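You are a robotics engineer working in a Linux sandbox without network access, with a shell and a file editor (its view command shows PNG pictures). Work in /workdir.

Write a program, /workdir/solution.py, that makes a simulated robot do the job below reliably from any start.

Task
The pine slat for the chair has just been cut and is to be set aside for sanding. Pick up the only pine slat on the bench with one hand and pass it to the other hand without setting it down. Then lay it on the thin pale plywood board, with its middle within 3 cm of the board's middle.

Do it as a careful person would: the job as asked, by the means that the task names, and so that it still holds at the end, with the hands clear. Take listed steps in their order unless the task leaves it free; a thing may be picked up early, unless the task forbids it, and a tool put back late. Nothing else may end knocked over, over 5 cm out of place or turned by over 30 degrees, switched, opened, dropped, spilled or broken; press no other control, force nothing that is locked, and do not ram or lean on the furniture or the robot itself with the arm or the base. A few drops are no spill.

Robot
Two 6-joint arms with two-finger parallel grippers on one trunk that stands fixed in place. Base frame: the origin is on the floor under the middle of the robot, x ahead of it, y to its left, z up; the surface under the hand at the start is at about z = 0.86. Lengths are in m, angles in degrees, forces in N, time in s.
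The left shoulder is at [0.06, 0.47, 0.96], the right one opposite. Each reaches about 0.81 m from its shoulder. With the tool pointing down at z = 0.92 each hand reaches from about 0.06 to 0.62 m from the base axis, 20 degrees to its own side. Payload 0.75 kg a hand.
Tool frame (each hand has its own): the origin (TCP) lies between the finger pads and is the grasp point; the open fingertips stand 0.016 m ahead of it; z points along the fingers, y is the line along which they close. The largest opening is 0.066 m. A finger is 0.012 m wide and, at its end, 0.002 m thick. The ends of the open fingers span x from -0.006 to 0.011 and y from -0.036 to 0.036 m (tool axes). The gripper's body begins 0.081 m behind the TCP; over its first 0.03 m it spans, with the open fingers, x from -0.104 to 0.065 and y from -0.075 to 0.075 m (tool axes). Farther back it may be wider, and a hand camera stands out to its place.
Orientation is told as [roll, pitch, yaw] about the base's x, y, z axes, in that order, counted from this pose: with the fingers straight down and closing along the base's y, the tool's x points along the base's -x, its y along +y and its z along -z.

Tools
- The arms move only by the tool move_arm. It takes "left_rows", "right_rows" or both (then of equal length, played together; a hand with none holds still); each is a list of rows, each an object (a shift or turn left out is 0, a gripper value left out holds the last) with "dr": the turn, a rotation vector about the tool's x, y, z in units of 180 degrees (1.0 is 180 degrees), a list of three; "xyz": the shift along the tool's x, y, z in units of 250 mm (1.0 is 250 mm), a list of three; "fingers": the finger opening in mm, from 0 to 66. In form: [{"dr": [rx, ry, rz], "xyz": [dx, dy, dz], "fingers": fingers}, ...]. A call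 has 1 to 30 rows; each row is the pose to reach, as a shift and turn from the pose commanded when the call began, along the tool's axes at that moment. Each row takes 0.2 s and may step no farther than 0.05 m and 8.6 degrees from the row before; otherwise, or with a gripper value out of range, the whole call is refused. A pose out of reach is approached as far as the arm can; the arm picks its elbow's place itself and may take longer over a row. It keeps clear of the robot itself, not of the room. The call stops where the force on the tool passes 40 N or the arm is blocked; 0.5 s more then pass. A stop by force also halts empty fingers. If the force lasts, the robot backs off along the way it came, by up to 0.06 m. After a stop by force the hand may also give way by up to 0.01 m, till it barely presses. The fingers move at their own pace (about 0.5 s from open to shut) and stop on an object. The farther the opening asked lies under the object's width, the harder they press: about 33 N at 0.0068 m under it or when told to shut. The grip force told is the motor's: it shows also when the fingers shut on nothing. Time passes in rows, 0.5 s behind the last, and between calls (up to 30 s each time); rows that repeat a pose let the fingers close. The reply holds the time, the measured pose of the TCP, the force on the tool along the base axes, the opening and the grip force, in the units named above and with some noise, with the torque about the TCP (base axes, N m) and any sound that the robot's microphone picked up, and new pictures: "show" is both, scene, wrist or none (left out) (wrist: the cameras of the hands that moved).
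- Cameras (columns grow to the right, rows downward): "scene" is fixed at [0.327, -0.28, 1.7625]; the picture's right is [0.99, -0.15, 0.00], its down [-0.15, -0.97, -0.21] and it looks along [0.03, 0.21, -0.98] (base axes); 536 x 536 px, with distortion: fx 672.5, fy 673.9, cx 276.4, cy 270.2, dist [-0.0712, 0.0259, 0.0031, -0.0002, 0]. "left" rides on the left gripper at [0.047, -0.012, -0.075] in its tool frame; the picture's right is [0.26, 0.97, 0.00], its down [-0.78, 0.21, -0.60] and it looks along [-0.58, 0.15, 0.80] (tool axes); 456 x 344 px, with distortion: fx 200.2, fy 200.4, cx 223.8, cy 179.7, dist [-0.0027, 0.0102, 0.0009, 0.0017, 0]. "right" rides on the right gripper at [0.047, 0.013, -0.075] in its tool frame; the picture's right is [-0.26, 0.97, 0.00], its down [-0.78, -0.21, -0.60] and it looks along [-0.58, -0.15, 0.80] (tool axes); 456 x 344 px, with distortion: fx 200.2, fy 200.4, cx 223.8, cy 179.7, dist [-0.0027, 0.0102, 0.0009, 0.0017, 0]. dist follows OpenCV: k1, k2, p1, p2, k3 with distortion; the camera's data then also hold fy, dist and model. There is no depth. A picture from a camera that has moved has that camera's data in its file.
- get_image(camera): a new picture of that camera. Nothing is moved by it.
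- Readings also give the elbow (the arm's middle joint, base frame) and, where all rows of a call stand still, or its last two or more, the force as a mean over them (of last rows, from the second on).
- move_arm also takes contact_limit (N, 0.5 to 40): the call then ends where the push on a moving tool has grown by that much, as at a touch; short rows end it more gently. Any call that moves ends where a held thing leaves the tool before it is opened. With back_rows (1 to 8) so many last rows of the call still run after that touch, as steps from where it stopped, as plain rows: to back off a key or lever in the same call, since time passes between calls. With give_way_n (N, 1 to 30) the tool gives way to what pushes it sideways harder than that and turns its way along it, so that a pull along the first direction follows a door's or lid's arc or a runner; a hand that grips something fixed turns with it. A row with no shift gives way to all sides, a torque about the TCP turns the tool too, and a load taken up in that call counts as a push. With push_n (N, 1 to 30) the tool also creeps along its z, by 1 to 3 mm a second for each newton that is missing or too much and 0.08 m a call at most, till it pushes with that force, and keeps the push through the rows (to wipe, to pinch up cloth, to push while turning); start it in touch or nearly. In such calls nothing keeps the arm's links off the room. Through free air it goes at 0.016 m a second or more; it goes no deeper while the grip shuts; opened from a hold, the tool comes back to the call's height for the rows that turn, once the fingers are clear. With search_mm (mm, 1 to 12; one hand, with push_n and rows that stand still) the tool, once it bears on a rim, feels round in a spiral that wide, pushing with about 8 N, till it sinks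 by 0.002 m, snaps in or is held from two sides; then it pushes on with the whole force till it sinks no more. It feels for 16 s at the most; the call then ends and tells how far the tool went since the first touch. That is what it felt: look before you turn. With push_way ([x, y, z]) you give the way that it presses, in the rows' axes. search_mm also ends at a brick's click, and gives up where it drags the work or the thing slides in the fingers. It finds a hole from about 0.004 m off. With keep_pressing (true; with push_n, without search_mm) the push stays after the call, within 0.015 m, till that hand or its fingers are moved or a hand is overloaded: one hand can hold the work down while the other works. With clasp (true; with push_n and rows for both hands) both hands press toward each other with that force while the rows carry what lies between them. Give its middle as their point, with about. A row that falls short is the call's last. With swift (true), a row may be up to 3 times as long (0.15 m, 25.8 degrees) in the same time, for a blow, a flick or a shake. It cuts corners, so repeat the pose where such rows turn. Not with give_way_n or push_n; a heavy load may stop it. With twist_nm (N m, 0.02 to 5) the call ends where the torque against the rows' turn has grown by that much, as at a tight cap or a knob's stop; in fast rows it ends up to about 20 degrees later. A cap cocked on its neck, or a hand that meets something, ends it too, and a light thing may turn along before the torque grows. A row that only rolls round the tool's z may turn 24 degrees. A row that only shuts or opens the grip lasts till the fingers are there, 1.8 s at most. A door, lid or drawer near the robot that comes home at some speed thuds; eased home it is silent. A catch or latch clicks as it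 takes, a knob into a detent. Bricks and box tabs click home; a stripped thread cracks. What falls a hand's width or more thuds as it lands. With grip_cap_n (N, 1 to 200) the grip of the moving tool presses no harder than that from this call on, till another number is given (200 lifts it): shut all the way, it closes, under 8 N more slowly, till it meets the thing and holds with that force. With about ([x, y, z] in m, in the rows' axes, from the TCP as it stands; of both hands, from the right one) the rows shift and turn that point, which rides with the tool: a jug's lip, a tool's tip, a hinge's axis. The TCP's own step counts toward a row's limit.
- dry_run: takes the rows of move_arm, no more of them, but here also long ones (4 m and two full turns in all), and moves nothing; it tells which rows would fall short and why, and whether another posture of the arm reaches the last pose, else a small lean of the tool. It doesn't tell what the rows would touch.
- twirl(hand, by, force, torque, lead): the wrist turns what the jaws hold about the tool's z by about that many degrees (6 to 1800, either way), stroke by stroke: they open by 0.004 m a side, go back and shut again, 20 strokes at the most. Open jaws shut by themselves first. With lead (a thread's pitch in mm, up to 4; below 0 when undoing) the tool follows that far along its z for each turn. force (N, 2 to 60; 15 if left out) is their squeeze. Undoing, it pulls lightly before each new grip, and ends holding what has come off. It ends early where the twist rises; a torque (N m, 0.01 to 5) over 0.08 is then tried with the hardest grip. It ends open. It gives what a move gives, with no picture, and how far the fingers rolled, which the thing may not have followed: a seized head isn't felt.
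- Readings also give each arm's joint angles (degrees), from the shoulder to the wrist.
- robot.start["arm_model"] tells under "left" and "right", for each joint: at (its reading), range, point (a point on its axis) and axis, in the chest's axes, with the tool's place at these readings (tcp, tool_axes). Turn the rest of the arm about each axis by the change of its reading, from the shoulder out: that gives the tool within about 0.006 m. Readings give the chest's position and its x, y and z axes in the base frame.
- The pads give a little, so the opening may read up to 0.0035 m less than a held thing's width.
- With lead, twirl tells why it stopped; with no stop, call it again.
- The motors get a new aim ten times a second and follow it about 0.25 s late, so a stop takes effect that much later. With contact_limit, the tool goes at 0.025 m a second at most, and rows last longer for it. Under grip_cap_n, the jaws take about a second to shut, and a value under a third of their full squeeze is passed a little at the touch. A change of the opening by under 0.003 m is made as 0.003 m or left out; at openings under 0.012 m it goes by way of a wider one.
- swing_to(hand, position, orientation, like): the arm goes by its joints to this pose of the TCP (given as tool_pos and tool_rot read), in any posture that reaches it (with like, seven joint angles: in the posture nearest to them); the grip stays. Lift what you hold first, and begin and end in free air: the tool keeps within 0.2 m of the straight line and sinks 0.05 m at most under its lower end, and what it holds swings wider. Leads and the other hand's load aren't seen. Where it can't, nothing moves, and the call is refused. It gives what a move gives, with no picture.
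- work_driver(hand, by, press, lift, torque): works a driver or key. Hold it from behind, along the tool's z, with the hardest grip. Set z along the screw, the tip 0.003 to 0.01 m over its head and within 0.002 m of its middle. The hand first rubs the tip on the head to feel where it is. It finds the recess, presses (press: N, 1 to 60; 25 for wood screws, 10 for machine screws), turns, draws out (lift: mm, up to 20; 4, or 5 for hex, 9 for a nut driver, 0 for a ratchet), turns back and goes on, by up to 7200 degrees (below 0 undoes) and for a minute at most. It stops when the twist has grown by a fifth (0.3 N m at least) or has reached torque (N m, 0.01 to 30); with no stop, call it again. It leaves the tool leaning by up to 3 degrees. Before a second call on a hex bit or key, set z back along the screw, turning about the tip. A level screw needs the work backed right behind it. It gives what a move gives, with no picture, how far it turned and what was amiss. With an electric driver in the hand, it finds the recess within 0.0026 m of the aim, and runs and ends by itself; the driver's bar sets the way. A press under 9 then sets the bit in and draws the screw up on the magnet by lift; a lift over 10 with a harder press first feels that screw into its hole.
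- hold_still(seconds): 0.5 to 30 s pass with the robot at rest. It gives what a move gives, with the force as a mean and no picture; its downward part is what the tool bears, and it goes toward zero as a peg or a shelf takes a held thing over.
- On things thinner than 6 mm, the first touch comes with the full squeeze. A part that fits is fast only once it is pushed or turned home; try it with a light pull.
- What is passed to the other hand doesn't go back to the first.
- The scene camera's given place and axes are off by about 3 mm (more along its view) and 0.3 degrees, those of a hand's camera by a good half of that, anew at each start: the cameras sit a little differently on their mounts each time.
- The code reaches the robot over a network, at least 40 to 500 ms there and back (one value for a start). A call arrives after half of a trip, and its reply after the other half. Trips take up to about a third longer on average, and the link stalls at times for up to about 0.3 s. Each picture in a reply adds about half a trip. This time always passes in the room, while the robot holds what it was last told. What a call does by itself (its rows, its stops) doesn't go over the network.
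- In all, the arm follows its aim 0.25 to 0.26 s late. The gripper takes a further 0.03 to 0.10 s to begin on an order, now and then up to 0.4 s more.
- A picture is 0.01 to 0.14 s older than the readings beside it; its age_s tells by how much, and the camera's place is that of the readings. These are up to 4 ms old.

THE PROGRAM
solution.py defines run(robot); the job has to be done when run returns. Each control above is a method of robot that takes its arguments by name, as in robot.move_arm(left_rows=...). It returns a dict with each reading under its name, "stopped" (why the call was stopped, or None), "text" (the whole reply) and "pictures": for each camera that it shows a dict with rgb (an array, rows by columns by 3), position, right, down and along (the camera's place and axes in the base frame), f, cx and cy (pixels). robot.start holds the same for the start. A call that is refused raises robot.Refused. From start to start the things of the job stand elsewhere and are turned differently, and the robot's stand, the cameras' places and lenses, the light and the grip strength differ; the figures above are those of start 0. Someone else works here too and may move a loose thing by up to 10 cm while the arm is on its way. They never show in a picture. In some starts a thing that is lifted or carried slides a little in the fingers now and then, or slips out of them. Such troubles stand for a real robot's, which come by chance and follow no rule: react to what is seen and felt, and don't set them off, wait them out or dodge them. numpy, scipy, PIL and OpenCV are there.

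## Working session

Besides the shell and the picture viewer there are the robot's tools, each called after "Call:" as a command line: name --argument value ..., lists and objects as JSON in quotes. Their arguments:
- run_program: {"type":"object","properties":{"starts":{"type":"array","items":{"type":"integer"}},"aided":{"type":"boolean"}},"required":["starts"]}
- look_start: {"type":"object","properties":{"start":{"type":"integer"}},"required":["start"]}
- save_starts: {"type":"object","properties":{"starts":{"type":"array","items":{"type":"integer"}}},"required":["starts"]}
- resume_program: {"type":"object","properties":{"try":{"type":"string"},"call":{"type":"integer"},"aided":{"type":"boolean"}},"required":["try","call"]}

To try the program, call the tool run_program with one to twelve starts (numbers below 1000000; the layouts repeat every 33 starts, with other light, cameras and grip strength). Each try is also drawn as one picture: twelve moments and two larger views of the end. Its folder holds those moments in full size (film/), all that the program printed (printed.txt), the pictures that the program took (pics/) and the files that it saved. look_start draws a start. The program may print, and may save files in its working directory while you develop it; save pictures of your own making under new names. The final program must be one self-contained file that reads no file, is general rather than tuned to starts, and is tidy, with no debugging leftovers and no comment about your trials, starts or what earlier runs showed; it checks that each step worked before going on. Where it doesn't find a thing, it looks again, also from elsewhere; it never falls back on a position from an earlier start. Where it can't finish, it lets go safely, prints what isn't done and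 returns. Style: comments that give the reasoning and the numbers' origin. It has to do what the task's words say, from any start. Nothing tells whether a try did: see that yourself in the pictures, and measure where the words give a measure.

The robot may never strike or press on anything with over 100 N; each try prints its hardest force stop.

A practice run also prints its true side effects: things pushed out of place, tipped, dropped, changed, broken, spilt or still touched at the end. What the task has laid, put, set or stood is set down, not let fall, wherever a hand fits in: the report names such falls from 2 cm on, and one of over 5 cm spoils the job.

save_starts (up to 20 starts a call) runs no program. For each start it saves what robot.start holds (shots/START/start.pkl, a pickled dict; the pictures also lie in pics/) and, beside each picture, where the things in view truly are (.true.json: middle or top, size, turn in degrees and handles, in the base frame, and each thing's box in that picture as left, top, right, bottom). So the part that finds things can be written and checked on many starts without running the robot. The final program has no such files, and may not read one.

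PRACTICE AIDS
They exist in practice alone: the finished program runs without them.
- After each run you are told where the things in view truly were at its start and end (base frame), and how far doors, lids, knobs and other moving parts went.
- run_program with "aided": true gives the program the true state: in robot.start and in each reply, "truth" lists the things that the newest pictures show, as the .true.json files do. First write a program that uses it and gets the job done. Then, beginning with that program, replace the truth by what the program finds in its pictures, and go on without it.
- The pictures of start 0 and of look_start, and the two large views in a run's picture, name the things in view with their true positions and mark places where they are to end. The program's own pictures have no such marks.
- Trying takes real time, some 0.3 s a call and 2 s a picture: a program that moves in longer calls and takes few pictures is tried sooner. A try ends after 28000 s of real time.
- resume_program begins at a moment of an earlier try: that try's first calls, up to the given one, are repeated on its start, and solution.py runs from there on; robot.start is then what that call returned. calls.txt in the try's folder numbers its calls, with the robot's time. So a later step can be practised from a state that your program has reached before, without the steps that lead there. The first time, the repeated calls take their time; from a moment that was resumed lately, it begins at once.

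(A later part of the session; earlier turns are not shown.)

Call:
run_program --starts '[200,201,202,203,204,205,206,207,208,209,210]'

```text
start 200: the program ran to its end; ended at 91 s after 45 calls; force stops 0; side effects: none; picture: runs/027_start200/film.png
truly, at the start (base frame, m): rough cut pine slat middle [0.684, -0.247, 0.87], turned -22.0 degrees; plywood shim middle [0.516, 0.033, 0.864], turned 96.0 degrees; spare clamp pad middle [0.575, 0.187, 0.974], turned -65.0 degrees; steel lacing needle middle [0.679, -0.618, 0.863], turned 90.0 degrees; pine offcut middle [0.765, -0.9, 0.87], turned -70.0 degrees; white pail middle [0.68, 0.228, 0.903], turned -90.0 degrees; lacing cord middle [0.801, -0.712, 0.863]; filler tub lid middle [0.682, 0.365, 0.972], turned -60.0 degrees; pine offcut middle [0.775, -0.97, 0.87], turned -125.0 degrees; wood filler tub middle [0.682, 0.365, 0.917], turned -60.0 degrees
truly, at the end (base frame, m): rough cut pine slat middle [0.522, 0.019, 0.879], turned -168.0 degrees; plywood shim middle [0.516, 0.028, 0.864], turned 97.0 degrees; spare clamp pad middle [0.575, 0.187, 0.974], turned -65.0 degrees; filler tub lid middle [0.682, 0.365, 0.972], turned -60.0 degrees; wood filler tub middle [0.682, 0.365, 0.917], turned -60.0 degrees
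truly, parts that move: toolbox latch turns from 0 (shut) to 100 (open) degrees: 0 at the start, 0 to 0 on the way, 0 at the end
Done: the slat has been passed and lies on the middle of the board.

start 201: the program ran to its end; ended at 88 s after 48 calls; force stops 0; side effects: none; picture: runs/027_start201/film.png
truly, at the start (base frame, m): rough cut pine slat middle [0.529, -0.238, 0.87], turned -22.0 degrees; plywood shim middle [0.488, 0.039, 0.864], turned -91.0 degrees; spare clamp pad middle [0.525, 0.188, 0.974], turned -65.0 degrees; steel lacing needle middle [0.629, -0.618, 0.863], turned 90.0 degrees; white pail middle [0.63, 0.228, 0.903], turned -90.0 degrees; filler tub lid middle [0.632, 0.365, 0.972], turned -60.0 degrees; wood filler tub middle [0.632, 0.365, 0.917], turned -60.0 degrees; alcohol bottle cap middle [0.61, 0.475, 1.014], turned -55.0 degrees; lacing cord middle [0.751, -0.712, 0.863]; pine offcut middle [0.715, -0.9, 0.87], turned -70.0 degrees; rubbing alcohol bottle middle [0.61, 0.475, 0.939], turned -55.0 degrees
truly, at the end (base frame, m): rough cut pine slat middle [0.486, 0.046, 0.879], turned -164.0 degrees; plywood shim middle [0.484, 0.049, 0.864], turned -93.0 degrees; spare clamp pad middle [0.525, 0.188, 0.974], turned -65.0 degrees; filler tub lid middle [0.632, 0.365, 0.972], turned -60.0 degrees; wood filler tub middle [0.632, 0.365, 0.917], turned -60.0 degrees; white pail middle [0.63, 0.228, 0.903], turned -90.0 degrees
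truly, parts that move: toolbox lid turns from 0 (shut) to 105 (open) degrees: -0 at the start, -0 to -0 on the way, -0 at the end; toolbox latch turns from 0 (shut) to 100 (open) degrees: 0 at the start, 0 to 0 on the way, 0 at the end; toolbox handle turns from 0 (shut) to 90 (open) degrees: -0 at the start, -0 to -0 on the way, -0 at the end; bar clamp jaw slides from -10 (shut) to 230 (open) mm: -0.6 at the start, -0.6 to -0.6 on the way, -0.6 at the end; bar clamp jaw slides from -16 (shut) to 227 (open) mm: -0.6 at the start, -0.6 to -0.6 on the way, -0.6 at the end
Done: the slat has been passed and lies on the middle of the board.

start 202: the program ran to its end; ended at 94 s after 49 calls; force stops 0; side effects: none; picture: runs/027_start202/film.png
truly, at the start (base frame, m): rough cut pine slat middle [0.497, -0.22, 0.87], turned -22.0 degrees; plywood shim middle [0.517, -0.025, 0.864], turned -105.0 degrees; spare clamp pad middle [0.525, 0.137, 0.974], turned -65.0 degrees; white pail middle [0.63, 0.178, 0.903], turned -90.0 degrees; filler tub lid middle [0.632, 0.315, 0.972], turned -60.0 degrees; wood filler tub middle [0.632, 0.315, 0.917], turned -60.0 degrees
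truly, at the end (base frame, m): rough cut pine slat middle [0.517, -0.03, 0.879], turned 174.0 degrees; plywood shim middle [0.517, -0.025, 0.864], turned -105.0 degrees; rubbing alcohol bottle middle [0.61, 0.425, 0.939], turned -55.0 degrees; filler tub lid middle [0.632, 0.315, 0.972], turned -60.0 degrees; spare clamp pad middle [0.525, 0.137, 0.974], turned -65.0 degrees; wood filler tub middle [0.632, 0.315, 0.917], turned -60.0 degrees; blue spray bottle middle [0.694, 0.463, 0.976], turned -166.0 degrees
truly, parts that move: toolbox latch turns from 0 (shut) to 100 (open) degrees: 0 at the start, 0 to 0 on the way, 0 at the end; toolbox lid turns from 0 (shut) to 105 (open) degrees: -0 at the start, -0 to -0 on the way, -0 at the end; blue spray bottle trigger turns from 0 (shut) to 22 (open) degrees: -0 at the start, -0 to -0 on the way, -0 at the end; toolbox handle turns from 0 (shut) to 90 (open) degrees: -0 at the start, -0 to -0 on the way, -0 at the end; bar clamp jaw slides from -10 (shut) to 230 (open) mm: -0.6 at the start, -0.6 to -0.6 on the way, -0.6 at the end; bar clamp jaw slides from -16 (shut) to 227 (open) mm: -0.6 at the start, -0.6 to -0.6 on the way, -0.6 at the end; bar clamp screw handle turns from -180 (shut) to 1440 (open) degrees: 0 at the start, 0 to 0 on the way, 0 at the end
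Done: the slat has been passed and lies on the middle of the board.

start 203: the program ran to its end; ended at 104 s after 53 calls; force stops 0; side effects: none; picture: runs/027_start203/film.png
truly, at the start (base frame, m): rough cut pine slat middle [0.572, -0.22, 0.87], turned -22.0 degrees; plywood shim middle [0.506, 0.018, 0.864], turned -119.0 degrees; spare clamp pad middle [0.575, 0.237, 0.974], turned -65.0 degrees; steel lacing needle middle [0.679, -0.568, 0.863], turned 90.0 degrees
truly, at the end (base frame, m): rough cut pine slat middle [0.506, 0.018, 0.879], turned 164.0 degrees; plywood shim middle [0.506, 0.022, 0.864], turned -119.0 degrees; spare clamp pad middle [0.575, 0.237, 0.974], turned -65.0 degrees; filler tub lid middle [0.682, 0.415, 0.972], turned -60.0 degrees; wood filler tub middle [0.682, 0.415, 0.917], turned -60.0 degrees
Done: the slat has been passed and lies on the middle of the board.

start 204: the program ran to its end; ended at 104 s after 46 calls; force stops 0; side effects: none; picture: runs/027_start204/film.png
truly, at the start (base frame, m): rough cut pine slat middle [0.6, -0.153, 0.87], turned -22.0 degrees; plywood shim middle [0.461, 0.109, 0.864], turned 88.0 degrees; spare clamp pad middle [0.525, 0.237, 0.974], turned -65.0 degrees; filler tub lid middle [0.632, 0.415, 0.972], turned -60.0 degrees; steel lacing needle middle [0.629, -0.568, 0.863], turned 90.0 degrees; alcohol bottle cap middle [0.61, 0.525, 1.014], turned -55.0 degrees; white pail middle [0.63, 0.278, 0.903], turned -90.0 degrees; wood filler tub middle [0.632, 0.415, 0.917], turned -60.0 degrees; rubbing alcohol bottle middle [0.61, 0.525, 0.939], turned -55.0 degrees; bar clamp middle [0.737, 0.421, 1.029], turned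 39.0 degrees; bar clamp jaw middle [0.729, 0.414, 0.934], slid to -0.0006 (shut -0.016, open 0.227); toolbox latch middle [0.613, 0.643, 1.009], turned to 0.0 degrees (shut 0.0, open 100.0); bar clamp middle [0.757, 0.397, 1.027], turned 35.0 degrees; bar clamp jaw middle [0.748, 0.391, 0.928], slid to -0.0006 (shut -0.01, open 0.23); lacing cord middle [0.751, -0.662, 0.863]; bar clamp screw handle middle [0.763, 0.442, 0.983], turned to 0.0 degrees (shut -180.0, open 1440.0)
truly, at the end (base frame, m): rough cut pine slat middle [0.459, 0.113, 0.879], turned -169.0 degrees; plywood shim middle [0.456, 0.119, 0.864], turned 87.0 degrees; spare clamp pad middle [0.525, 0.237, 0.974], turned -65.0 degrees; filler tub lid middle [0.632, 0.415, 0.972], turned -60.0 degrees; rubbing alcohol bottle middle [0.61, 0.525, 0.939], turned -55.0 degrees; wood filler tub middle [0.632, 0.415, 0.917], turned -60.0 degrees; white pail middle [0.63, 0.278, 0.903], turned -90.0 degrees
truly, parts that move: bar clamp jaw slides from -16 (shut) to 227 (open) mm: -0.6 at the start, -0.6 to -0.6 on the way, -0.6 at the end; toolbox latch turns from 0 (shut) to 100 (open) degrees: 0 at the start, 0 to 0 on the way, 0 at the end; bar clamp jaw slides from -10 (shut) to 230 (open) mm: -0.6 at the start, -0.6 to -0.6 on the way, -0.6 at the end; bar clamp screw handle turns from -180 (shut) to 1440 (open) degrees: 0 at the start, 0 to 0 on the way, 0 at the end; toolbox handle turns from 0 (shut) to 90 (open) degrees: -0 at the start, -0 to -0 on the way, -0 at the end
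Done: the slat has been passed and lies on the middle of the board.

start 205: the program ran to its end; ended at 92 s after 51 calls; force stops 0; side effects: none; picture: runs/027_start205/film.png
truly, at the start (base frame, m): rough cut pine slat middle [0.461, -0.144, 0.87], turned -22.0 degrees; plywood shim middle [0.465, 0.037, 0.864], turned -98.0 degrees; spare clamp pad middle [0.475, 0.188, 0.974], turned -65.0 degrees; white pail middle [0.58, 0.228, 0.903], turned -90.0 degrees; filler tub lid middle [0.582, 0.365, 0.972], turned -60.0 degrees; wood filler tub middle [0.582, 0.365, 0.917], turned -60.0 degrees; grey shop rag middle [0.698, 0.034, 0.874], its own corners [[0.624, 0.096, 0.88], [0.677, 0.035, 0.861], [0.735, -0.052, 0.861], [0.774, 0.068, 0.872]], 40% lying open
truly, at the end (base frame, m): rough cut pine slat middle [0.469, 0.035, 0.879], turned -180.0 degrees; plywood shim middle [0.464, 0.042, 0.864], turned -99.0 degrees; spare clamp pad middle [0.475, 0.188, 0.974], turned -65.0 degrees; filler tub lid middle [0.582, 0.365, 0.972], turned -60.0 degrees; white pail middle [0.58, 0.228, 0.903], turned -90.0 degrees
truly, parts that move: toolbox latch turns from 0 (shut) to 100 (open) degrees: 0 at the start, 0 to 0 on the way, 0 at the end; toolbox handle turns from 0 (shut) to 90 (open) degrees: -0 at the start, -0 to -0 on the way, -0 at the end; toolbox lid turns from 0 (shut) to 105 (open) degrees: -0 at the start, -0 to -0 on the way, -0 at the end; white spray bottle trigger turns from 0 (shut) to 22 (open) degrees: -0 at the start, -0 to -0 on the way, -0 at the end; bar clamp jaw slides from -16 (shut) to 227 (open) mm: -0.6 at the start, -0.6 to -0.6 on the way, -0.6 at the end; bar clamp screw handle turns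 from -180 (shut) to 1440 (open) degrees: 0 at the start, 0 to 0 on the way, 0 at the end; bar clamp jaw slides from -10 (shut) to 230 (open) mm: -0.6 at the start, -0.6 to -0.6 on the way, -0.6 at the end; blue spray bottle trigger turns from 0 (shut) to 22 (open) degrees: -0 at the start, -0 to -0 on the way, -0 at the end
Done: the slat has been passed and lies on the middle of the board.

start 206: the program ran to its end; ended at 96 s after 47 calls; force stops 0; side effects: none; picture: runs/027_start206/film.png
truly, at the start (base frame, m): rough cut pine slat middle [0.549, -0.227, 0.87], turned -22.0 degrees; plywood shim middle [0.364, -0.014, 0.864], turned -79.0 degrees; spare clamp pad middle [0.475, 0.138, 0.974], turned -65.0 degrees; white pail middle [0.58, 0.178, 0.903], turned -90.0 degrees; filler tub lid middle [0.582, 0.315, 0.972], turned -60.0 degrees; wood filler tub middle [0.582, 0.315, 0.917], turned -60.0 degrees; grey shop rag middle [0.698, -0.016, 0.874], its own corners [[0.624, 0.046, 0.88], [0.677, -0.015, 0.861], [0.735, -0.102, 0.861], [0.774, 0.018, 0.872]], 40% lying open; rubbing alcohol bottle middle [0.56, 0.425, 0.939], turned -55.0 degrees; bar clamp middle [0.687, 0.321, 1.029], turned 39.0 degrees; bar clamp jaw middle [0.679, 0.315, 0.934], slid to -0.0006 (shut -0.016, open 0.227); bar clamp middle [0.707, 0.297, 1.027], turned 35.0 degrees; bar clamp jaw middle [0.698, 0.291, 0.928], slid to -0.0006 (shut -0.01, open 0.23)
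truly, at the end (base frame, m): rough cut pine slat middle [0.366, -0.02, 0.879], turned -162.0 degrees; plywood shim middle [0.364, -0.014, 0.864], turned -78.0 degrees; filler tub lid middle [0.582, 0.315, 0.972], turned -60.0 degrees; spare clamp pad middle [0.475, 0.138, 0.974], turned -65.0 degrees; wood filler tub middle [0.582, 0.315, 0.917], turned -60.0 degrees; white pail middle [0.58, 0.178, 0.903], turned -90.0 degrees; white spray bottle middle [0.686, 0.391, 0.994], turned -128.0 degrees; bar clamp middle [0.687, 0.321, 1.029], turned 39.0 degrees; bar clamp jaw middle [0.679, 0.315, 0.934], slid to -0.0006 (shut -0.016, open 0.227)
truly, parts that move: bar clamp jaw slides from -16 (shut) to 227 (open) mm: -0.6 at the start, -0.6 to -0.6 on the way, -0.6 at the end; bar clamp jaw slides from -10 (shut) to 230 (open) mm: -0.6 at the start, -0.6 to -0.6 on the way, -0.6 at the end; bar clamp screw handle turns from -180 (shut) to 1440 (open) degrees: 0 at the start, 0 to 0 on the way, 0 at the end; toolbox latch turns from 0 (shut) to 100 (open) degrees: 0 at the start, 0 to 0 on the way, 0 at the end; toolbox handle turns from 0 (shut) to 90 (open) degrees: -0 at the start, -0 to -0 on the way, -0 at the end; toolbox lid turns from 0 (shut) to 105 (open) degrees: -0 at the start, -0 to -0 on the way, -0 at the end; blue spray bottle trigger turns from 0 (shut) to 22 (open) degrees: -0 at the start, -0 to -0 on the way, -0 at the end
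Done: the slat has been passed and lies on the middle of the board.

start 207: the program ran to its end; ended at 86 s after 45 calls; force stops 0; side effects: none; picture: runs/027_start207/film.png
truly, at the start (base frame, m): rough cut pine slat middle [0.478, -0.208, 0.87], turned -22.0 degrees; plywood shim middle [0.455, -0.005, 0.864], turned 107.0 degrees; spare clamp pad middle [0.525, 0.188, 0.974], turned -65.0 degrees; steel lacing needle middle [0.629, -0.618, 0.863], turned 90.0 degrees; white pail middle [0.63, 0.228, 0.903], turned -90.0 degrees
truly, at the end (base frame, m): rough cut pine slat middle [0.453, -0.003, 0.879], turned -165.0 degrees; plywood shim middle [0.455, -0.005, 0.864], turned 107.0 degrees; spare clamp pad middle [0.525, 0.188, 0.974], turned -65.0 degrees; white pail middle [0.63, 0.228, 0.903], turned -90.0 degrees
truly, parts that move: toolbox latch turns from 0 (shut) to 100 (open) degrees: 0 at the start, 0 to 0 on the way, 0 at the end; toolbox handle turns from 0 (shut) to 90 (open) degrees: -0 at the start, -0 to -0 on the way, -0 at the end; toolbox lid turns from 0 (shut) to 105 (open) degrees: -0 at the start, -0 to -0 on the way, -0 at the end
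Done: the slat has been passed and lies on the middle of the board.

start 208: the program ran to its end; ended at 93 s after 48 calls; force stops 0; side effects: none; picture: runs/027_start208/film.png
truly, at the start (base frame, m): rough cut pine slat middle [0.462, -0.18, 0.87], turned -22.0 degrees; plywood shim middle [0.367, 0.071, 0.864], turned 92.0 degrees; spare clamp pad middle [0.475, 0.237, 0.974], turned -65.0 degrees; filler tub lid middle [0.582, 0.415, 0.972], turned -60.0 degrees; white pail middle [0.58, 0.278, 0.903], turned -90.0 degrees; wood filler tub middle [0.582, 0.415, 0.917], turned -60.0 degrees; rubbing alcohol bottle middle [0.56, 0.525, 0.939], turned -55.0 degrees; bar clamp middle [0.687, 0.421, 1.029], turned 39.0 degrees; bar clamp jaw middle [0.679, 0.414, 0.934], slid to -0.0006 (shut -0.016, open 0.227); bar clamp middle [0.707, 0.397, 1.027], turned 35.0 degrees; bar clamp jaw middle [0.698, 0.391, 0.928], slid to -0.0006 (shut -0.01, open 0.23); bar clamp screw handle middle [0.713, 0.442, 0.983], turned to 0.0 degrees (shut -180.0, open 1440.0); white spray bottle trigger middle [0.707, 0.517, 1.091], turned to -0.0 degrees (shut 0.0, open 22.0); bar clamp screw handle middle [0.735, 0.416, 0.977], turned to 0.0 degrees (shut -180.0, open 1440.0); white spray bottle middle [0.686, 0.49, 0.994], turned -128.0 degrees; toolbox latch middle [0.563, 0.643, 1.009], turned to 0.0 degrees (shut 0.0, open 100.0)
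truly, at the end (base frame, m): rough cut pine slat middle [0.364, 0.065, 0.879], turned -169.0 degrees; plywood shim middle [0.367, 0.071, 0.864], turned 92.0 degrees; spare clamp pad middle [0.475, 0.237, 0.974], turned -65.0 degrees; filler tub lid middle [0.582, 0.415, 0.972], turned -60.0 degrees; rubbing alcohol bottle middle [0.56, 0.525, 0.939], turned -55.0 degrees; wood filler tub middle [0.582, 0.415, 0.917], turned -60.0 degrees; white pail middle [0.58, 0.278, 0.903], turned -90.0 degrees; steel lacing needle middle [0.579, -0.568, 0.863], turned 90.0 degrees; bar clamp middle [0.687, 0.421, 1.029], turned 39.0 degrees; bar clamp jaw middle [0.679, 0.414, 0.934], slid to -0.0006 (shut -0.016, open 0.227); white spray bottle middle [0.686, 0.49, 0.994], turned -128.0 degrees; bar clamp screw handle middle [0.713, 0.442, 0.983], turned to 0.0 degrees (shut -180.0, open 1440.0); bar clamp middle [0.707, 0.397, 1.027], turned 35.0 degrees; bar clamp jaw middle [0.698, 0.391, 0.928], slid to -0.0006 (shut -0.01, open 0.23)
truly, parts that move: bar clamp jaw slides from -16 (shut) to 227 (open) mm: -0.6 at the start, -0.6 to -0.6 on the way, -0.6 at the end; bar clamp jaw slides from -10 (shut) to 230 (open) mm: -0.6 at the start, -0.6 to -0.6 on the way, -0.6 at the end; bar clamp screw handle turns from -180 (shut) to 1440 (open) degrees: 0 at the start, 0 to 0 on the way, 0 at the end; white spray bottle trigger turns from 0 (shut) to 22 (open) degrees: -0 at the start, -0 to -0 on the way, -0 at the end; bar clamp screw handle turns from -180 (shut) to 1440 (open) degrees: 0 at the start, 0 to 0 on the way, 0 at the end; toolbox latch turns from 0 (shut) to 100 (open) degrees: 0 at the start, 0 to 0 on the way, 0 at the end; bar clamp screw handle turns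 from -180 (shut) to 1440 (open) degrees: 0 at the start, 0 to 0 on the way, 0 at the end; toolbox handle turns from 0 (shut) to 90 (open) degrees: -0 at the start, -0 to -0 on the way, -0 at the end
Done: the slat has been passed and lies on the middle of the board.

start 209: the program ran to its end; ended at 99 s after 45 calls; force stops 0; side effects: none; picture: runs/027_start209/film.png
truly, at the start (base frame, m): rough cut pine slat middle [0.545, -0.223, 0.87], turned -22.0 degrees; plywood shim middle [0.371, -0.001, 0.864], turned 101.0 degrees; spare clamp pad middle [0.475, 0.188, 0.974], turned -65.0 degrees; white pail middle [0.58, 0.228, 0.903], turned -90.0 degrees; filler tub lid middle [0.582, 0.365, 0.972], turned -60.0 degrees; wood filler tub middle [0.582, 0.365, 0.917], turned -60.0 degrees; lacing cord middle [0.701, -0.712, 0.863]; alcohol bottle cap middle [0.56, 0.475, 1.014], turned -55.0 degrees; pine offcut middle [0.665, -0.9, 0.87], turned -70.0 degrees; rubbing alcohol bottle middle [0.56, 0.475, 0.939], turned -55.0 degrees; grey shop rag middle [0.698, 0.034, 0.874], its own corners [[0.624, 0.096, 0.88], [0.677, 0.035, 0.861], [0.735, -0.052, 0.861], [0.774, 0.068, 0.872]], 40% lying open; bar clamp middle [0.687, 0.371, 1.029], turned 39.0 degrees; bar clamp jaw middle [0.679, 0.365, 0.934], slid to -0.0006 (shut -0.016, open 0.227); bar clamp middle [0.707, 0.347, 1.027], turned 35.0 degrees; bar clamp jaw middle [0.698, 0.341, 0.928], slid to -0.0006 (shut -0.01, open 0.23)
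truly, at the end (base frame, m): rough cut pine slat middle [0.372, -0.002, 0.879], turned -155.0 degrees; plywood shim middle [0.371, -0.001, 0.864], turned 101.0 degrees; alcohol bottle cap middle [0.56, 0.475, 1.014], turned -55.0 degrees; spare clamp pad middle [0.475, 0.188, 0.974], turned -65.0 degrees; filler tub lid middle [0.582, 0.365, 0.972], turned -60.0 degrees; rubbing alcohol bottle middle [0.56, 0.475, 0.939], turned -55.0 degrees; toolbox latch middle [0.563, 0.593, 1.009], turned to 0.0 degrees (shut 0.0, open 100.0); wood filler tub middle [0.582, 0.365, 0.917], turned -60.0 degrees; toolbox handle middle [0.567, 0.658, 1.072], turned to -0.0 degrees (shut 0.0, open 90.0); white pail middle [0.58, 0.228, 0.903], turned -90.0 degrees; blue spray bottle middle [0.644, 0.513, 0.976], turned -166.0 degrees; toolbox lid middle [0.569, 0.7, 1.049], turned to -0.0 degrees (shut 0.0, open 105.0); bar clamp middle [0.687, 0.371, 1.029], turned 39.0 degrees; bar clamp jaw middle [0.679, 0.365, 0.934], slid to -0.0006 (shut -0.016, open 0.227); white spray bottle middle [0.686, 0.441, 0.994], turned -128.0 degrees; bar clamp middle [0.707, 0.347, 1.027], turned 35.0 degrees
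truly, parts that move: bar clamp jaw slides from -16 (shut) to 227 (open) mm: -0.6 at the start, -0.6 to -0.6 on the way, -0.6 at the end; bar clamp jaw slides from -10 (shut) to 230 (open) mm: -0.6 at the start, -0.6 to -0.6 on the way, -0.6 at the end; toolbox latch turns from 0 (shut) to 100 (open) degrees: 0 at the start, 0 to 0 on the way, 0 at the end; toolbox handle turns from 0 (shut) to 90 (open) degrees: -0 at the start, -0 to -0 on the way, -0 at the end; toolbox lid turns from 0 (shut) to 105 (open) degrees: -0 at the start, -0 to -0 on the way, -0 at the end; bar clamp screw handle turns from -180 (shut) to 1440 (open) degrees: 0 at the start, 0 to 0 on the way, 0 at the end; blue spray bottle trigger turns from 0 (shut) to 22 (open) degrees: -0 at the start, -0 to -0 on the way, -0 at the end
Done: the slat has been passed and lies on the middle of the board.

start 210: the program ran to its end; ended at 94 s after 50 calls; force stops 0; side effects: none; picture: runs/027_start210/film.png
truly, at the start (base frame, m): rough cut pine slat middle [0.573, -0.135, 0.87], turned -22.0 degrees; plywood shim middle [0.554, 0.112, 0.864], turned -90.0 degrees; spare clamp pad middle [0.575, 0.238, 0.974], turned -65.0 degrees; white pail middle [0.68, 0.278, 0.903], turned -90.0 degrees; steel lacing needle middle [0.679, -0.568, 0.863], turned 90.0 degrees; filler tub lid middle [0.682, 0.415, 0.972], turned -60.0 degrees; wood filler tub middle [0.682, 0.415, 0.917], turned -60.0 degrees
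truly, at the end (base frame, m): rough cut pine slat middle [0.558, 0.106, 0.879], turned -166.0 degrees; plywood shim middle [0.554, 0.112, 0.864], turned -89.0 degrees; spare clamp pad middle [0.575, 0.238, 0.974], turned -65.0 degrees; wood filler tub middle [0.682, 0.415, 0.917], turned -60.0 degrees
Done: the slat has been passed and lies on the middle of the board.
```

View /workdir/runs/027_start200/film.png

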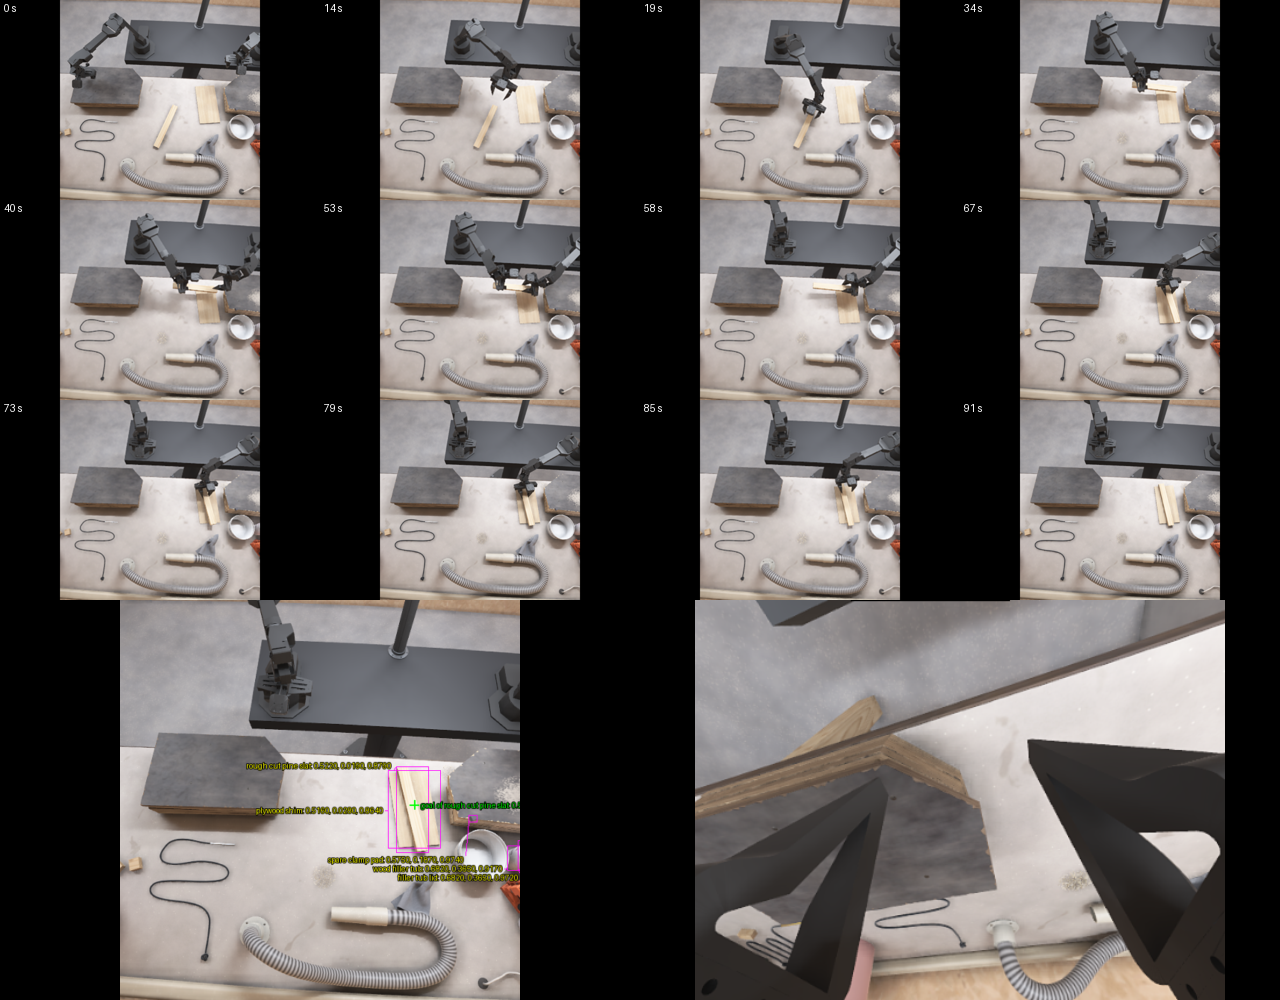

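```bash
cd /workdir && ls runs/027_start200 runs/027_start200/film runs/027_start200/pics; cat runs/027_start200/calls.txt | cut -c1-200 | head -60; cat runs/027_start20*/printed.txt runs/027_start210/printed.txt | sort | uniq -c
```

```text
runs/027_start200:
calls.txt
film
film.png
pics
printed.txt
solution.py

runs/027_start200/film:
00_0s.png
01_14s.png
02_19s.png
03_34s.png
04_40s.png
05_53s.png
06_58s.png
07_67s.png
08_73s.png
09_79s.png
10_85s.png
11_91s.png

runs/027_start200/pics:
000_left.json
000_left.png
000_right.json
000_right.png
000_scene.json
000_scene.png
003_scene.json
003_scene.png
007_right.json
007_right.png
009_right.json
009_right.png
012_right.json
012_right.png
017_right.json
017_right.png
021_right.json
021_right.png
025_left.json
025_left.png
027_left.json
027_left.png
030_left.json
030_left.png
038_left.json
038_left.png
042_scene.json
042_scene.png
051_scene.json
051_scene.png
057_scene.json
057_scene.png
1 1.7 s move_arm
2 4.6 s move_arm
3 5.4 s move_arm
4 13.6 s move_arm
5 15.3 s move_arm
6 16.1 s move_arm
7 18.4 s move_arm
8 19.3 s move_arm
9 21.0 s move_arm
10 21.8 s move_arm
11 23.9 s move_arm
12 26.0 s move_arm
13 27.6 s move_arm
14 28.5 s move_arm
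15 34.3 s move_arm
16 35.1 s move_arm
17 36.0 s move_arm
18 39.9 s move_arm
19 41.4 s move_arm
20 42.3 s move_arm
21 44.0 s move_arm
22 44.8 s move_arm
23 46.5 s move_arm
24 47.4 s move_arm
25 49.3 s move_arm
26 51.0 s move_arm
27 52.8 s move_arm
28 54.3 s move_arm
29 58.0 s move_arm
30 58.9 s move_arm
31 64.3 s move_arm
32 65.8 s move_arm
33 66.6 s move_arm
34 70.5 s move_arm
35 72.6 s move_arm
36 74.1 s move_arm
37 75.5 s move_arm
38 77.0 s move_arm
39 78.4 s move_arm
40 79.3 s move_arm
41 83.6 s move_arm
42 85.4 s move_arm
43 87.5 s move_arm
44 90.4 s move_arm
45 91.2 s move_arm
     11 Done: the slat has been passed and lies on the middle of the board.
```

Call:
run_program --starts '[211,212,213,214,215,216,217,218,219,220,221]'

```text
start 211: the program ran to its end; ended at 99 s after 46 calls; force stops 0; side effects: none; picture: runs/028_start211/film.png
truly, at the start (base frame, m): rough cut pine slat middle [0.536, -0.109, 0.87], turned -22.0 degrees; plywood shim middle [0.554, 0.062, 0.864], turned -90.0 degrees; spare clamp pad middle [0.575, 0.187, 0.974], turned -65.0 degrees; steel lacing needle middle [0.679, -0.618, 0.863], turned 90.0 degrees; white pail middle [0.68, 0.228, 0.903], turned -90.0 degrees; filler tub lid middle [0.682, 0.365, 0.972], turned -60.0 degrees
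truly, at the end (base frame, m): rough cut pine slat middle [0.545, 0.058, 0.879], turned -169.0 degrees; plywood shim middle [0.553, 0.056, 0.864], turned -89.0 degrees; spare clamp pad middle [0.575, 0.187, 0.974], turned -65.0 degrees; wood filler tub middle [0.682, 0.365, 0.917], turned -60.0 degrees
truly, parts that move: toolbox latch turns from 0 (shut) to 100 (open) degrees: 0 at the start, 0 to 0 on the way, 0 at the end
Done: the slat has been passed and lies on the middle of the board.

start 212: the program ran to its end; ended at 95 s after 44 calls; force stops 0; side effects: none; picture: runs/028_start212/film.png
truly, at the start (base frame, m): rough cut pine slat middle [0.663, -0.235, 0.87], turned -22.0 degrees; plywood shim middle [0.46, 0.019, 0.864], turned 81.0 degrees; spare clamp pad middle [0.575, 0.187, 0.974], turned -65.0 degrees; steel lacing needle middle [0.679, -0.618, 0.863], turned 90.0 degrees; white pail middle [0.68, 0.228, 0.903], turned -90.0 degrees; filler tub lid middle [0.682, 0.365, 0.972], turned -60.0 degrees
truly, at the end (base frame, m): rough cut pine slat middle [0.456, 0.012, 0.879], turned 179.0 degrees; plywood shim middle [0.459, 0.02, 0.864], turned 81.0 degrees; spare clamp pad middle [0.575, 0.187, 0.974], turned -65.0 degrees
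truly, parts that move: toolbox latch turns from 0 (shut) to 100 (open) degrees: 0 at the start, 0 to 0 on the way, 0 at the end
Done: the slat has been passed and lies on the middle of the board.

start 213: the program ran to its end; ended at 104 s after 48 calls; force stops 0; side effects: none; picture: runs/028_start213/film.png
truly, at the start (base frame, m): rough cut pine slat middle [0.497, -0.229, 0.87], turned -22.0 degrees; plywood shim middle [0.501, -0.005, 0.864], turned -79.0 degrees; spare clamp pad middle [0.525, 0.138, 0.974], turned -65.0 degrees; white pail middle [0.63, 0.178, 0.903], turned -90.0 degrees; steel lacing needle middle [0.629, -0.668, 0.863], turned 90.0 degrees; filler tub lid middle [0.632, 0.315, 0.972], turned -60.0 degrees; wood filler tub middle [0.632, 0.315, 0.917], turned -60.0 degrees; bar clamp middle [0.737, 0.321, 1.029], turned 39.0 degrees; bar clamp jaw middle [0.729, 0.315, 0.934], slid to -0.0006 (shut -0.016, open 0.227)
truly, at the end (base frame, m): rough cut pine slat middle [0.502, -0.005, 0.879], turned -173.0 degrees; plywood shim middle [0.501, -0.005, 0.864], turned -80.0 degrees; spare clamp pad middle [0.525, 0.138, 0.974], turned -65.0 degrees; wood filler tub middle [0.632, 0.315, 0.917], turned -60.0 degrees
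truly, parts that move: bar clamp jaw slides from -16 (shut) to 227 (open) mm: -0.6 at the start, -0.6 to -0.6 on the way, -0.6 at the end; toolbox latch turns from 0 (shut) to 100 (open) degrees: 0 at the start, 0 to 0 on the way, 0 at the end; toolbox handle turns from 0 (shut) to 90 (open) degrees: -0 at the start, -0 to -0 on the way, -0 at the end; toolbox lid turns from 0 (shut) to 105 (open) degrees: -0 at the start, -0 to -0 on the way, -0 at the end; blue spray bottle trigger turns from 0 (shut) to 22 (open) degrees: -0 at the start, -0 to -0 on the way, -0 at the end; bar clamp jaw slides from -10 (shut) to 230 (open) mm: -0.6 at the start, -0.6 to -0.6 on the way, -0.6 at the end
Done: the slat has been passed and lies on the middle of the board.

start 214: the program ran to its end; ended at 101 s after 50 calls; force stops 0; side effects: none; picture: runs/028_start214/film.png
truly, at the start (base frame, m): rough cut pine slat middle [0.468, -0.104, 0.87], turned -22.0 degrees; plywood shim middle [0.454, 0.062, 0.864], turned -90.0 degrees; spare clamp pad middle [0.475, 0.187, 0.974], turned -65.0 degrees; white pail middle [0.58, 0.228, 0.903], turned -90.0 degrees; filler tub lid middle [0.582, 0.365, 0.972], turned -60.0 degrees; wood filler tub middle [0.582, 0.365, 0.917], turned -60.0 degrees; alcohol bottle cap middle [0.56, 0.475, 1.014], turned -55.0 degrees; rubbing alcohol bottle middle [0.56, 0.475, 0.939], turned -55.0 degrees; bar clamp middle [0.687, 0.371, 1.029], turned 39.0 degrees; bar clamp jaw middle [0.679, 0.364, 0.934], slid to -0.0006 (shut -0.016, open 0.227); bar clamp middle [0.707, 0.347, 1.027], turned 35.0 degrees; bar clamp jaw middle [0.698, 0.341, 0.928], slid to -0.0006 (shut -0.01, open 0.23)
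truly, at the end (base frame, m): rough cut pine slat middle [0.456, 0.058, 0.879], turned -171.0 degrees; plywood shim middle [0.452, 0.068, 0.864], turned -90.0 degrees; spare clamp pad middle [0.475, 0.187, 0.974], turned -65.0 degrees; filler tub lid middle [0.582, 0.365, 0.972], turned -60.0 degrees; wood filler tub middle [0.582, 0.365, 0.917], turned -60.0 degrees; white pail middle [0.58, 0.228, 0.903], turned -90.0 degrees; bar clamp middle [0.687, 0.371, 1.029], turned 39.0 degrees; bar clamp jaw middle [0.679, 0.364, 0.934], slid to -0.0006 (shut -0.016, open 0.227); bar clamp middle [0.707, 0.347, 1.027], turned 35.0 degrees; bar clamp jaw middle [0.698, 0.341, 0.928], slid to -0.0006 (shut -0.01, open 0.23)
truly, parts that move: bar clamp jaw slides from -16 (shut) to 227 (open) mm: -0.6 at the start, -0.6 to -0.6 on the way, -0.6 at the end; bar clamp jaw slides from -10 (shut) to 230 (open) mm: -0.6 at the start, -0.6 to -0.6 on the way, -0.6 at the end; toolbox latch turns from 0 (shut) to 100 (open) degrees: 0 at the start, 0 to 0 on the way, 0 at the end; toolbox lid turns from 0 (shut) to 105 (open) degrees: -0 at the start, -0 to -0 on the way, -0 at the end; bar clamp screw handle turns from -180 (shut) to 1440 (open) degrees: 0 at the start, 0 to 0 on the way, 0 at the end; toolbox handle turns from 0 (shut) to 90 (open) degrees: -0 at the start, -0 to -0 on the way, -0 at the end; blue spray bottle trigger turns from 0 (shut) to 22 (open) degrees: -0 at the start, -0 to -0 on the way, -0 at the end
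Done: the slat has been passed and lies on the middle of the board.

start 215: the program ran to its end; ended at 100 s after 44 calls; force stops 0; side effects: none; picture: runs/028_start215/film.png
truly, at the start (base frame, m): rough cut pine slat middle [0.585, -0.259, 0.87], turned -22.0 degrees; plywood shim middle [0.466, -0.058, 0.864], turned -91.0 degrees; spare clamp pad middle [0.575, 0.137, 0.974], turned -65.0 degrees; white pail middle [0.68, 0.178, 0.903], turned -90.0 degrees; filler tub lid middle [0.682, 0.315, 0.972], turned -60.0 degrees; wood filler tub middle [0.682, 0.315, 0.917], turned -60.0 degrees
truly, at the end (base frame, m): rough cut pine slat middle [0.465, -0.059, 0.879], turned 173.0 degrees; plywood shim middle [0.466, -0.058, 0.864], turned -91.0 degrees; spare clamp pad middle [0.575, 0.137, 0.974], turned -65.0 degrees; rubbing alcohol bottle middle [0.66, 0.425, 0.939], turned -55.0 degrees; filler tub lid middle [0.682, 0.315, 0.972], turned -60.0 degrees
truly, parts that move: toolbox handle turns from 0 (shut) to 90 (open) degrees: -0 at the start, -0 to -0 on the way, -0 at the end
Done: the slat has been passed and lies on the middle of the board.

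start 216: the program ran to its end; ended at 96 s after 50 calls; force stops 0; side effects: none; picture: runs/028_start216/film.png
truly, at the start (base frame, m): rough cut pine slat middle [0.544, -0.096, 0.87], turned -22.0 degrees; plywood shim middle [0.554, 0.112, 0.864], turned -90.0 degrees; spare clamp pad middle [0.575, 0.238, 0.974], turned -65.0 degrees; white pail middle [0.68, 0.278, 0.903], turned -90.0 degrees
truly, at the end (base frame, m): rough cut pine slat middle [0.559, 0.117, 0.879], turned -161.0 degrees; plywood shim middle [0.553, 0.112, 0.864], turned -90.0 degrees; spare clamp pad middle [0.575, 0.238, 0.974], turned -65.0 degrees; filler tub lid middle [0.682, 0.415, 0.972], turned -60.0 degrees; rubbing alcohol bottle middle [0.66, 0.525, 0.939], turned -55.0 degrees; wood filler tub middle [0.682, 0.415, 0.917], turned -60.0 degrees
truly, parts that move: bar clamp jaw slides from -10 (shut) to 230 (open) mm: -0.6 at the start, -0.6 to -0.6 on the way, -0.6 at the end; bar clamp jaw slides from -16 (shut) to 227 (open) mm: -0.6 at the start, -0.6 to -0.6 on the way, -0.6 at the end; bar clamp screw handle turns from -180 (shut) to 1440 (open) degrees: 0 at the start, 0 to 0 on the way, 0 at the end; spindle slides from -2 (shut) to 13 (open) mm: 0 at the start, 0 to 0 on the way, 0 at the end
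Done: the slat has been passed and lies on the middle of the board.

start 217: the program ran to its end; ended at 98 s after 49 calls; force stops 0; side effects: none; picture: runs/028_start217/film.png
truly, at the start (base frame, m): rough cut pine slat middle [0.58, -0.124, 0.87], turned -22.0 degrees; plywood shim middle [0.465, 0.053, 0.864], turned -88.0 degrees; spare clamp pad middle [0.475, 0.238, 0.974], turned -65.0 degrees; white pail middle [0.58, 0.278, 0.903], turned -90.0 degrees; steel lacing needle middle [0.579, -0.568, 0.863], turned 90.0 degrees; filler tub lid middle [0.582, 0.415, 0.972], turned -60.0 degrees; wood filler tub middle [0.582, 0.415, 0.917], turned -60.0 degrees; lacing cord middle [0.701, -0.662, 0.863]; pine offcut middle [0.665, -0.85, 0.87], turned -70.0 degrees; grey shop rag middle [0.698, 0.084, 0.874], its own corners [[0.624, 0.146, 0.88], [0.677, 0.085, 0.861], [0.735, -0.002, 0.861], [0.774, 0.118, 0.872]], 40% lying open; bar clamp middle [0.687, 0.421, 1.029], turned 39.0 degrees; bar clamp jaw middle [0.679, 0.415, 0.934], slid to -0.0006 (shut -0.016, open 0.227); rubbing alcohol bottle middle [0.56, 0.525, 0.939], turned -55.0 degrees; bar clamp middle [0.707, 0.397, 1.027], turned 35.0 degrees; bar clamp jaw middle [0.698, 0.391, 0.928], slid to -0.0006 (shut -0.01, open 0.23); pine offcut middle [0.675, -0.92, 0.87], turned -125.0 degrees
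truly, at the end (base frame, m): rough cut pine slat middle [0.46, 0.051, 0.879], turned -168.0 degrees; plywood shim middle [0.464, 0.056, 0.864], turned -89.0 degrees; spare clamp pad middle [0.475, 0.238, 0.974], turned -65.0 degrees; filler tub lid middle [0.582, 0.415, 0.972], turned -60.0 degrees; wood filler tub middle [0.582, 0.415, 0.917], turned -60.0 degrees; white pail middle [0.58, 0.278, 0.903], turned -90.0 degrees; steel lacing needle middle [0.579, -0.568, 0.863], turned 90.0 degrees; bar clamp middle [0.687, 0.421, 1.029], turned 39.0 degrees; bar clamp jaw middle [0.679, 0.415, 0.934], slid to -0.0006 (shut -0.016, open 0.227); bar clamp middle [0.707, 0.397, 1.027], turned 35.0 degrees; bar clamp jaw middle [0.698, 0.391, 0.928], slid to -0.0006 (shut -0.01, open 0.23)
truly, parts that move: bar clamp jaw slides from -16 (shut) to 227 (open) mm: -0.6 at the start, -0.6 to -0.6 on the way, -0.6 at the end; bar clamp jaw slides from -10 (shut) to 230 (open) mm: -0.6 at the start, -0.6 to -0.6 on the way, -0.6 at the end; bar clamp screw handle turns from -180 (shut) to 1440 (open) degrees: 0 at the start, 0 to 0 on the way, 0 at the end; toolbox latch turns from 0 (shut) to 100 (open) degrees: 0 at the start, 0 to 0 on the way, 0 at the end; toolbox handle turns from 0 (shut) to 90 (open) degrees: -0 at the start, -0 to -0 on the way, -0 at the end; blue spray bottle trigger turns from 0 (shut) to 22 (open) degrees: -0 at the start, -0 to -0 on the way, -0 at the end
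Done: the slat has been passed and lies on the middle of the board.

start 218: the program ran to its end; ended at 116 s after 47 calls; force stops 0; side effects: none; picture: runs/028_start218/film.png
truly, at the start (base frame, m): rough cut pine slat middle [0.596, -0.264, 0.87], turned -22.0 degrees; plywood shim middle [0.504, 0.062, 0.864], turned -90.0 degrees; spare clamp pad middle [0.525, 0.188, 0.974], turned -65.0 degrees; steel lacing needle middle [0.629, -0.618, 0.863], turned 90.0 degrees; white pail middle [0.63, 0.228, 0.903], turned -90.0 degrees; filler tub lid middle [0.632, 0.365, 0.972], turned -60.0 degrees; lacing cord middle [0.751, -0.712, 0.863]; wood filler tub middle [0.632, 0.365, 0.917], turned -60.0 degrees; pine offcut middle [0.715, -0.9, 0.87], turned -70.0 degrees
truly, at the end (base frame, m): rough cut pine slat middle [0.504, 0.057, 0.879], turned -169.0 degrees; plywood shim middle [0.504, 0.062, 0.864], turned -89.0 degrees; spare clamp pad middle [0.525, 0.188, 0.974], turned -65.0 degrees; filler tub lid middle [0.632, 0.365, 0.972], turned -60.0 degrees; rubbing alcohol bottle middle [0.61, 0.475, 0.939], turned -55.0 degrees; wood filler tub middle [0.632, 0.365, 0.917], turned -60.0 degrees; white pail middle [0.63, 0.228, 0.903], turned -90.0 degrees
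truly, parts that move: toolbox latch turns from 0 (shut) to 100 (open) degrees: 0 at the start, 0 to 0 on the way, 0 at the end; toolbox lid turns from 0 (shut) to 105 (open) degrees: -0 at the start, -0 to -0 on the way, -0 at the end; toolbox handle turns from 0 (shut) to 90 (open) degrees: -0 at the start, -0 to -0 on the way, -0 at the end; bar clamp jaw slides from -10 (shut) to 230 (open) mm: -0.6 at the start, -0.6 to -0.6 on the way, -0.6 at the end; bar clamp jaw slides from -16 (shut) to 227 (open) mm: -0.6 at the start, -0.6 to -0.6 on the way, -0.6 at the end
Done: the slat has been passed and lies on the middle of the board.

start 219: the program ran to its end; ended at 105 s after 43 calls; force stops 0; side effects: none; picture: runs/028_start219/film.png
truly, at the start (base frame, m): rough cut pine slat middle [0.526, -0.227, 0.87], turned -22.0 degrees; plywood shim middle [0.416, 0.007, 0.864], turned 119.0 degrees; spare clamp pad middle [0.475, 0.188, 0.974], turned -65.0 degrees; steel lacing needle middle [0.579, -0.618, 0.863], turned 90.0 degrees; white pail middle [0.58, 0.228, 0.903], turned -90.0 degrees; filler tub lid middle [0.582, 0.365, 0.972], turned -60.0 degrees; wood filler tub middle [0.582, 0.365, 0.917], turned -60.0 degrees; lacing cord middle [0.701, -0.712, 0.863]; pine offcut middle [0.665, -0.9, 0.87], turned -70.0 degrees; rubbing alcohol bottle middle [0.56, 0.475, 0.939], turned -55.0 degrees; bar clamp middle [0.687, 0.371, 1.029], turned 39.0 degrees; bar clamp jaw middle [0.679, 0.365, 0.934], slid to -0.0006 (shut -0.016, open 0.227)
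truly, at the end (base frame, m): rough cut pine slat middle [0.418, 0.013, 0.879], turned -157.0 degrees; plywood shim middle [0.413, 0.013, 0.864], turned 118.0 degrees; spare clamp pad middle [0.475, 0.188, 0.974], turned -65.0 degrees; wood filler tub middle [0.582, 0.365, 0.917], turned -60.0 degrees; white pail middle [0.58, 0.228, 0.903], turned -90.0 degrees; steel lacing needle middle [0.579, -0.618, 0.863], turned 90.0 degrees; bar clamp middle [0.707, 0.347, 1.027], turned 35.0 degrees
truly, parts that move: bar clamp jaw slides from -16 (shut) to 227 (open) mm: -0.6 at the start, -0.6 to -0.6 on the way, -0.6 at the end; bar clamp screw handle turns from -180 (shut) to 1440 (open) degrees: 0 at the start, 0 to 0 on the way, 0 at the end; bar clamp jaw slides from -10 (shut) to 230 (open) mm: -0.6 at the start, -0.6 to -0.6 on the way, -0.6 at the end; toolbox latch turns from 0 (shut) to 100 (open) degrees: 0 at the start, 0 to 0 on the way, 0 at the end; toolbox handle turns from 0 (shut) to 90 (open) degrees: -0 at the start, -0 to -0 on the way, -0 at the end; blue spray bottle trigger turns from 0 (shut) to 22 (open) degrees: -0 at the start, -0 to -0 on the way, -0 at the end; toolbox lid turns from 0 (shut) to 105 (open) degrees: -0 at the start, -0 to -0 on the way, -0 at the end
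Done: the slat has been passed and lies on the middle of the board.

start 220: the program ran to its end; ended at 91 s after 43 calls; force stops 0; side effects: none; picture: runs/028_start220/film.png
truly, at the start (base frame, m): rough cut pine slat middle [0.425, -0.225, 0.87], turned -22.0 degrees; plywood shim middle [0.451, -0.028, 0.864], turned 74.0 degrees; spare clamp pad middle [0.475, 0.188, 0.974], turned -65.0 degrees; white pail middle [0.58, 0.228, 0.903], turned -90.0 degrees; filler tub lid middle [0.582, 0.365, 0.972], turned -60.0 degrees; grey shop rag middle [0.698, 0.034, 0.874], its own corners [[0.624, 0.096, 0.88], [0.677, 0.035, 0.861], [0.735, -0.052, 0.861], [0.774, 0.068, 0.872]], 40% lying open
truly, at the end (base frame, m): rough cut pine slat middle [0.454, -0.029, 0.879], turned 178.0 degrees; plywood shim middle [0.45, -0.028, 0.864], turned 74.0 degrees; spare clamp pad middle [0.475, 0.188, 0.974], turned -65.0 degrees; white pail middle [0.58, 0.228, 0.903], turned -90.0 degrees
truly, parts that move: bar clamp jaw slides from -16 (shut) to 227 (open) mm: -0.6 at the start, -0.6 to -0.6 on the way, -0.6 at the end; bar clamp screw handle turns from -180 (shut) to 1440 (open) degrees: 0 at the start, 0 to 0 on the way, 0 at the end; bar clamp jaw slides from -10 (shut) to 230 (open) mm: -0.6 at the start, -0.6 to -0.6 on the way, -0.6 at the end; toolbox latch turns from 0 (shut) to 100 (open) degrees: 0 at the start, 0 to 0 on the way, 0 at the end; toolbox handle turns from 0 (shut) to 90 (open) degrees: -0 at the start, -0 to -0 on the way, -0 at the end; toolbox lid turns from 0 (shut) to 105 (open) degrees: -0 at the start, -0 to -0 on the way, -0 at the end
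Done: the slat has been passed and lies on the middle of the board.

start 221: the program ran to its end; ended at 98 s after 44 calls; force stops 0; side effects: none; picture: runs/028_start221/film.png
truly, at the start (base frame, m): rough cut pine slat middle [0.559, -0.177, 0.87], turned -22.0 degrees; plywood shim middle [0.481, -0.012, 0.864], turned -93.0 degrees; spare clamp pad middle [0.575, 0.137, 0.974], turned -65.0 degrees; steel lacing needle middle [0.679, -0.668, 0.863], turned 90.0 degrees
truly, at the end (base frame, m): rough cut pine slat middle [0.485, -0.019, 0.879], turned -178.0 degrees; plywood shim middle [0.481, -0.012, 0.864], turned -93.0 degrees; spare clamp pad middle [0.575, 0.137, 0.974], turned -65.0 degrees
truly, parts that move: toolbox latch turns from 0 (shut) to 100 (open) degrees: 0 at the start, 0 to 0 on the way, 0 at the end; toolbox handle turns from 0 (shut) to 90 (open) degrees: -0 at the start, -0 to -0 on the way, -0 at the end
Done: the slat has been passed and lies on the middle of the board.
```

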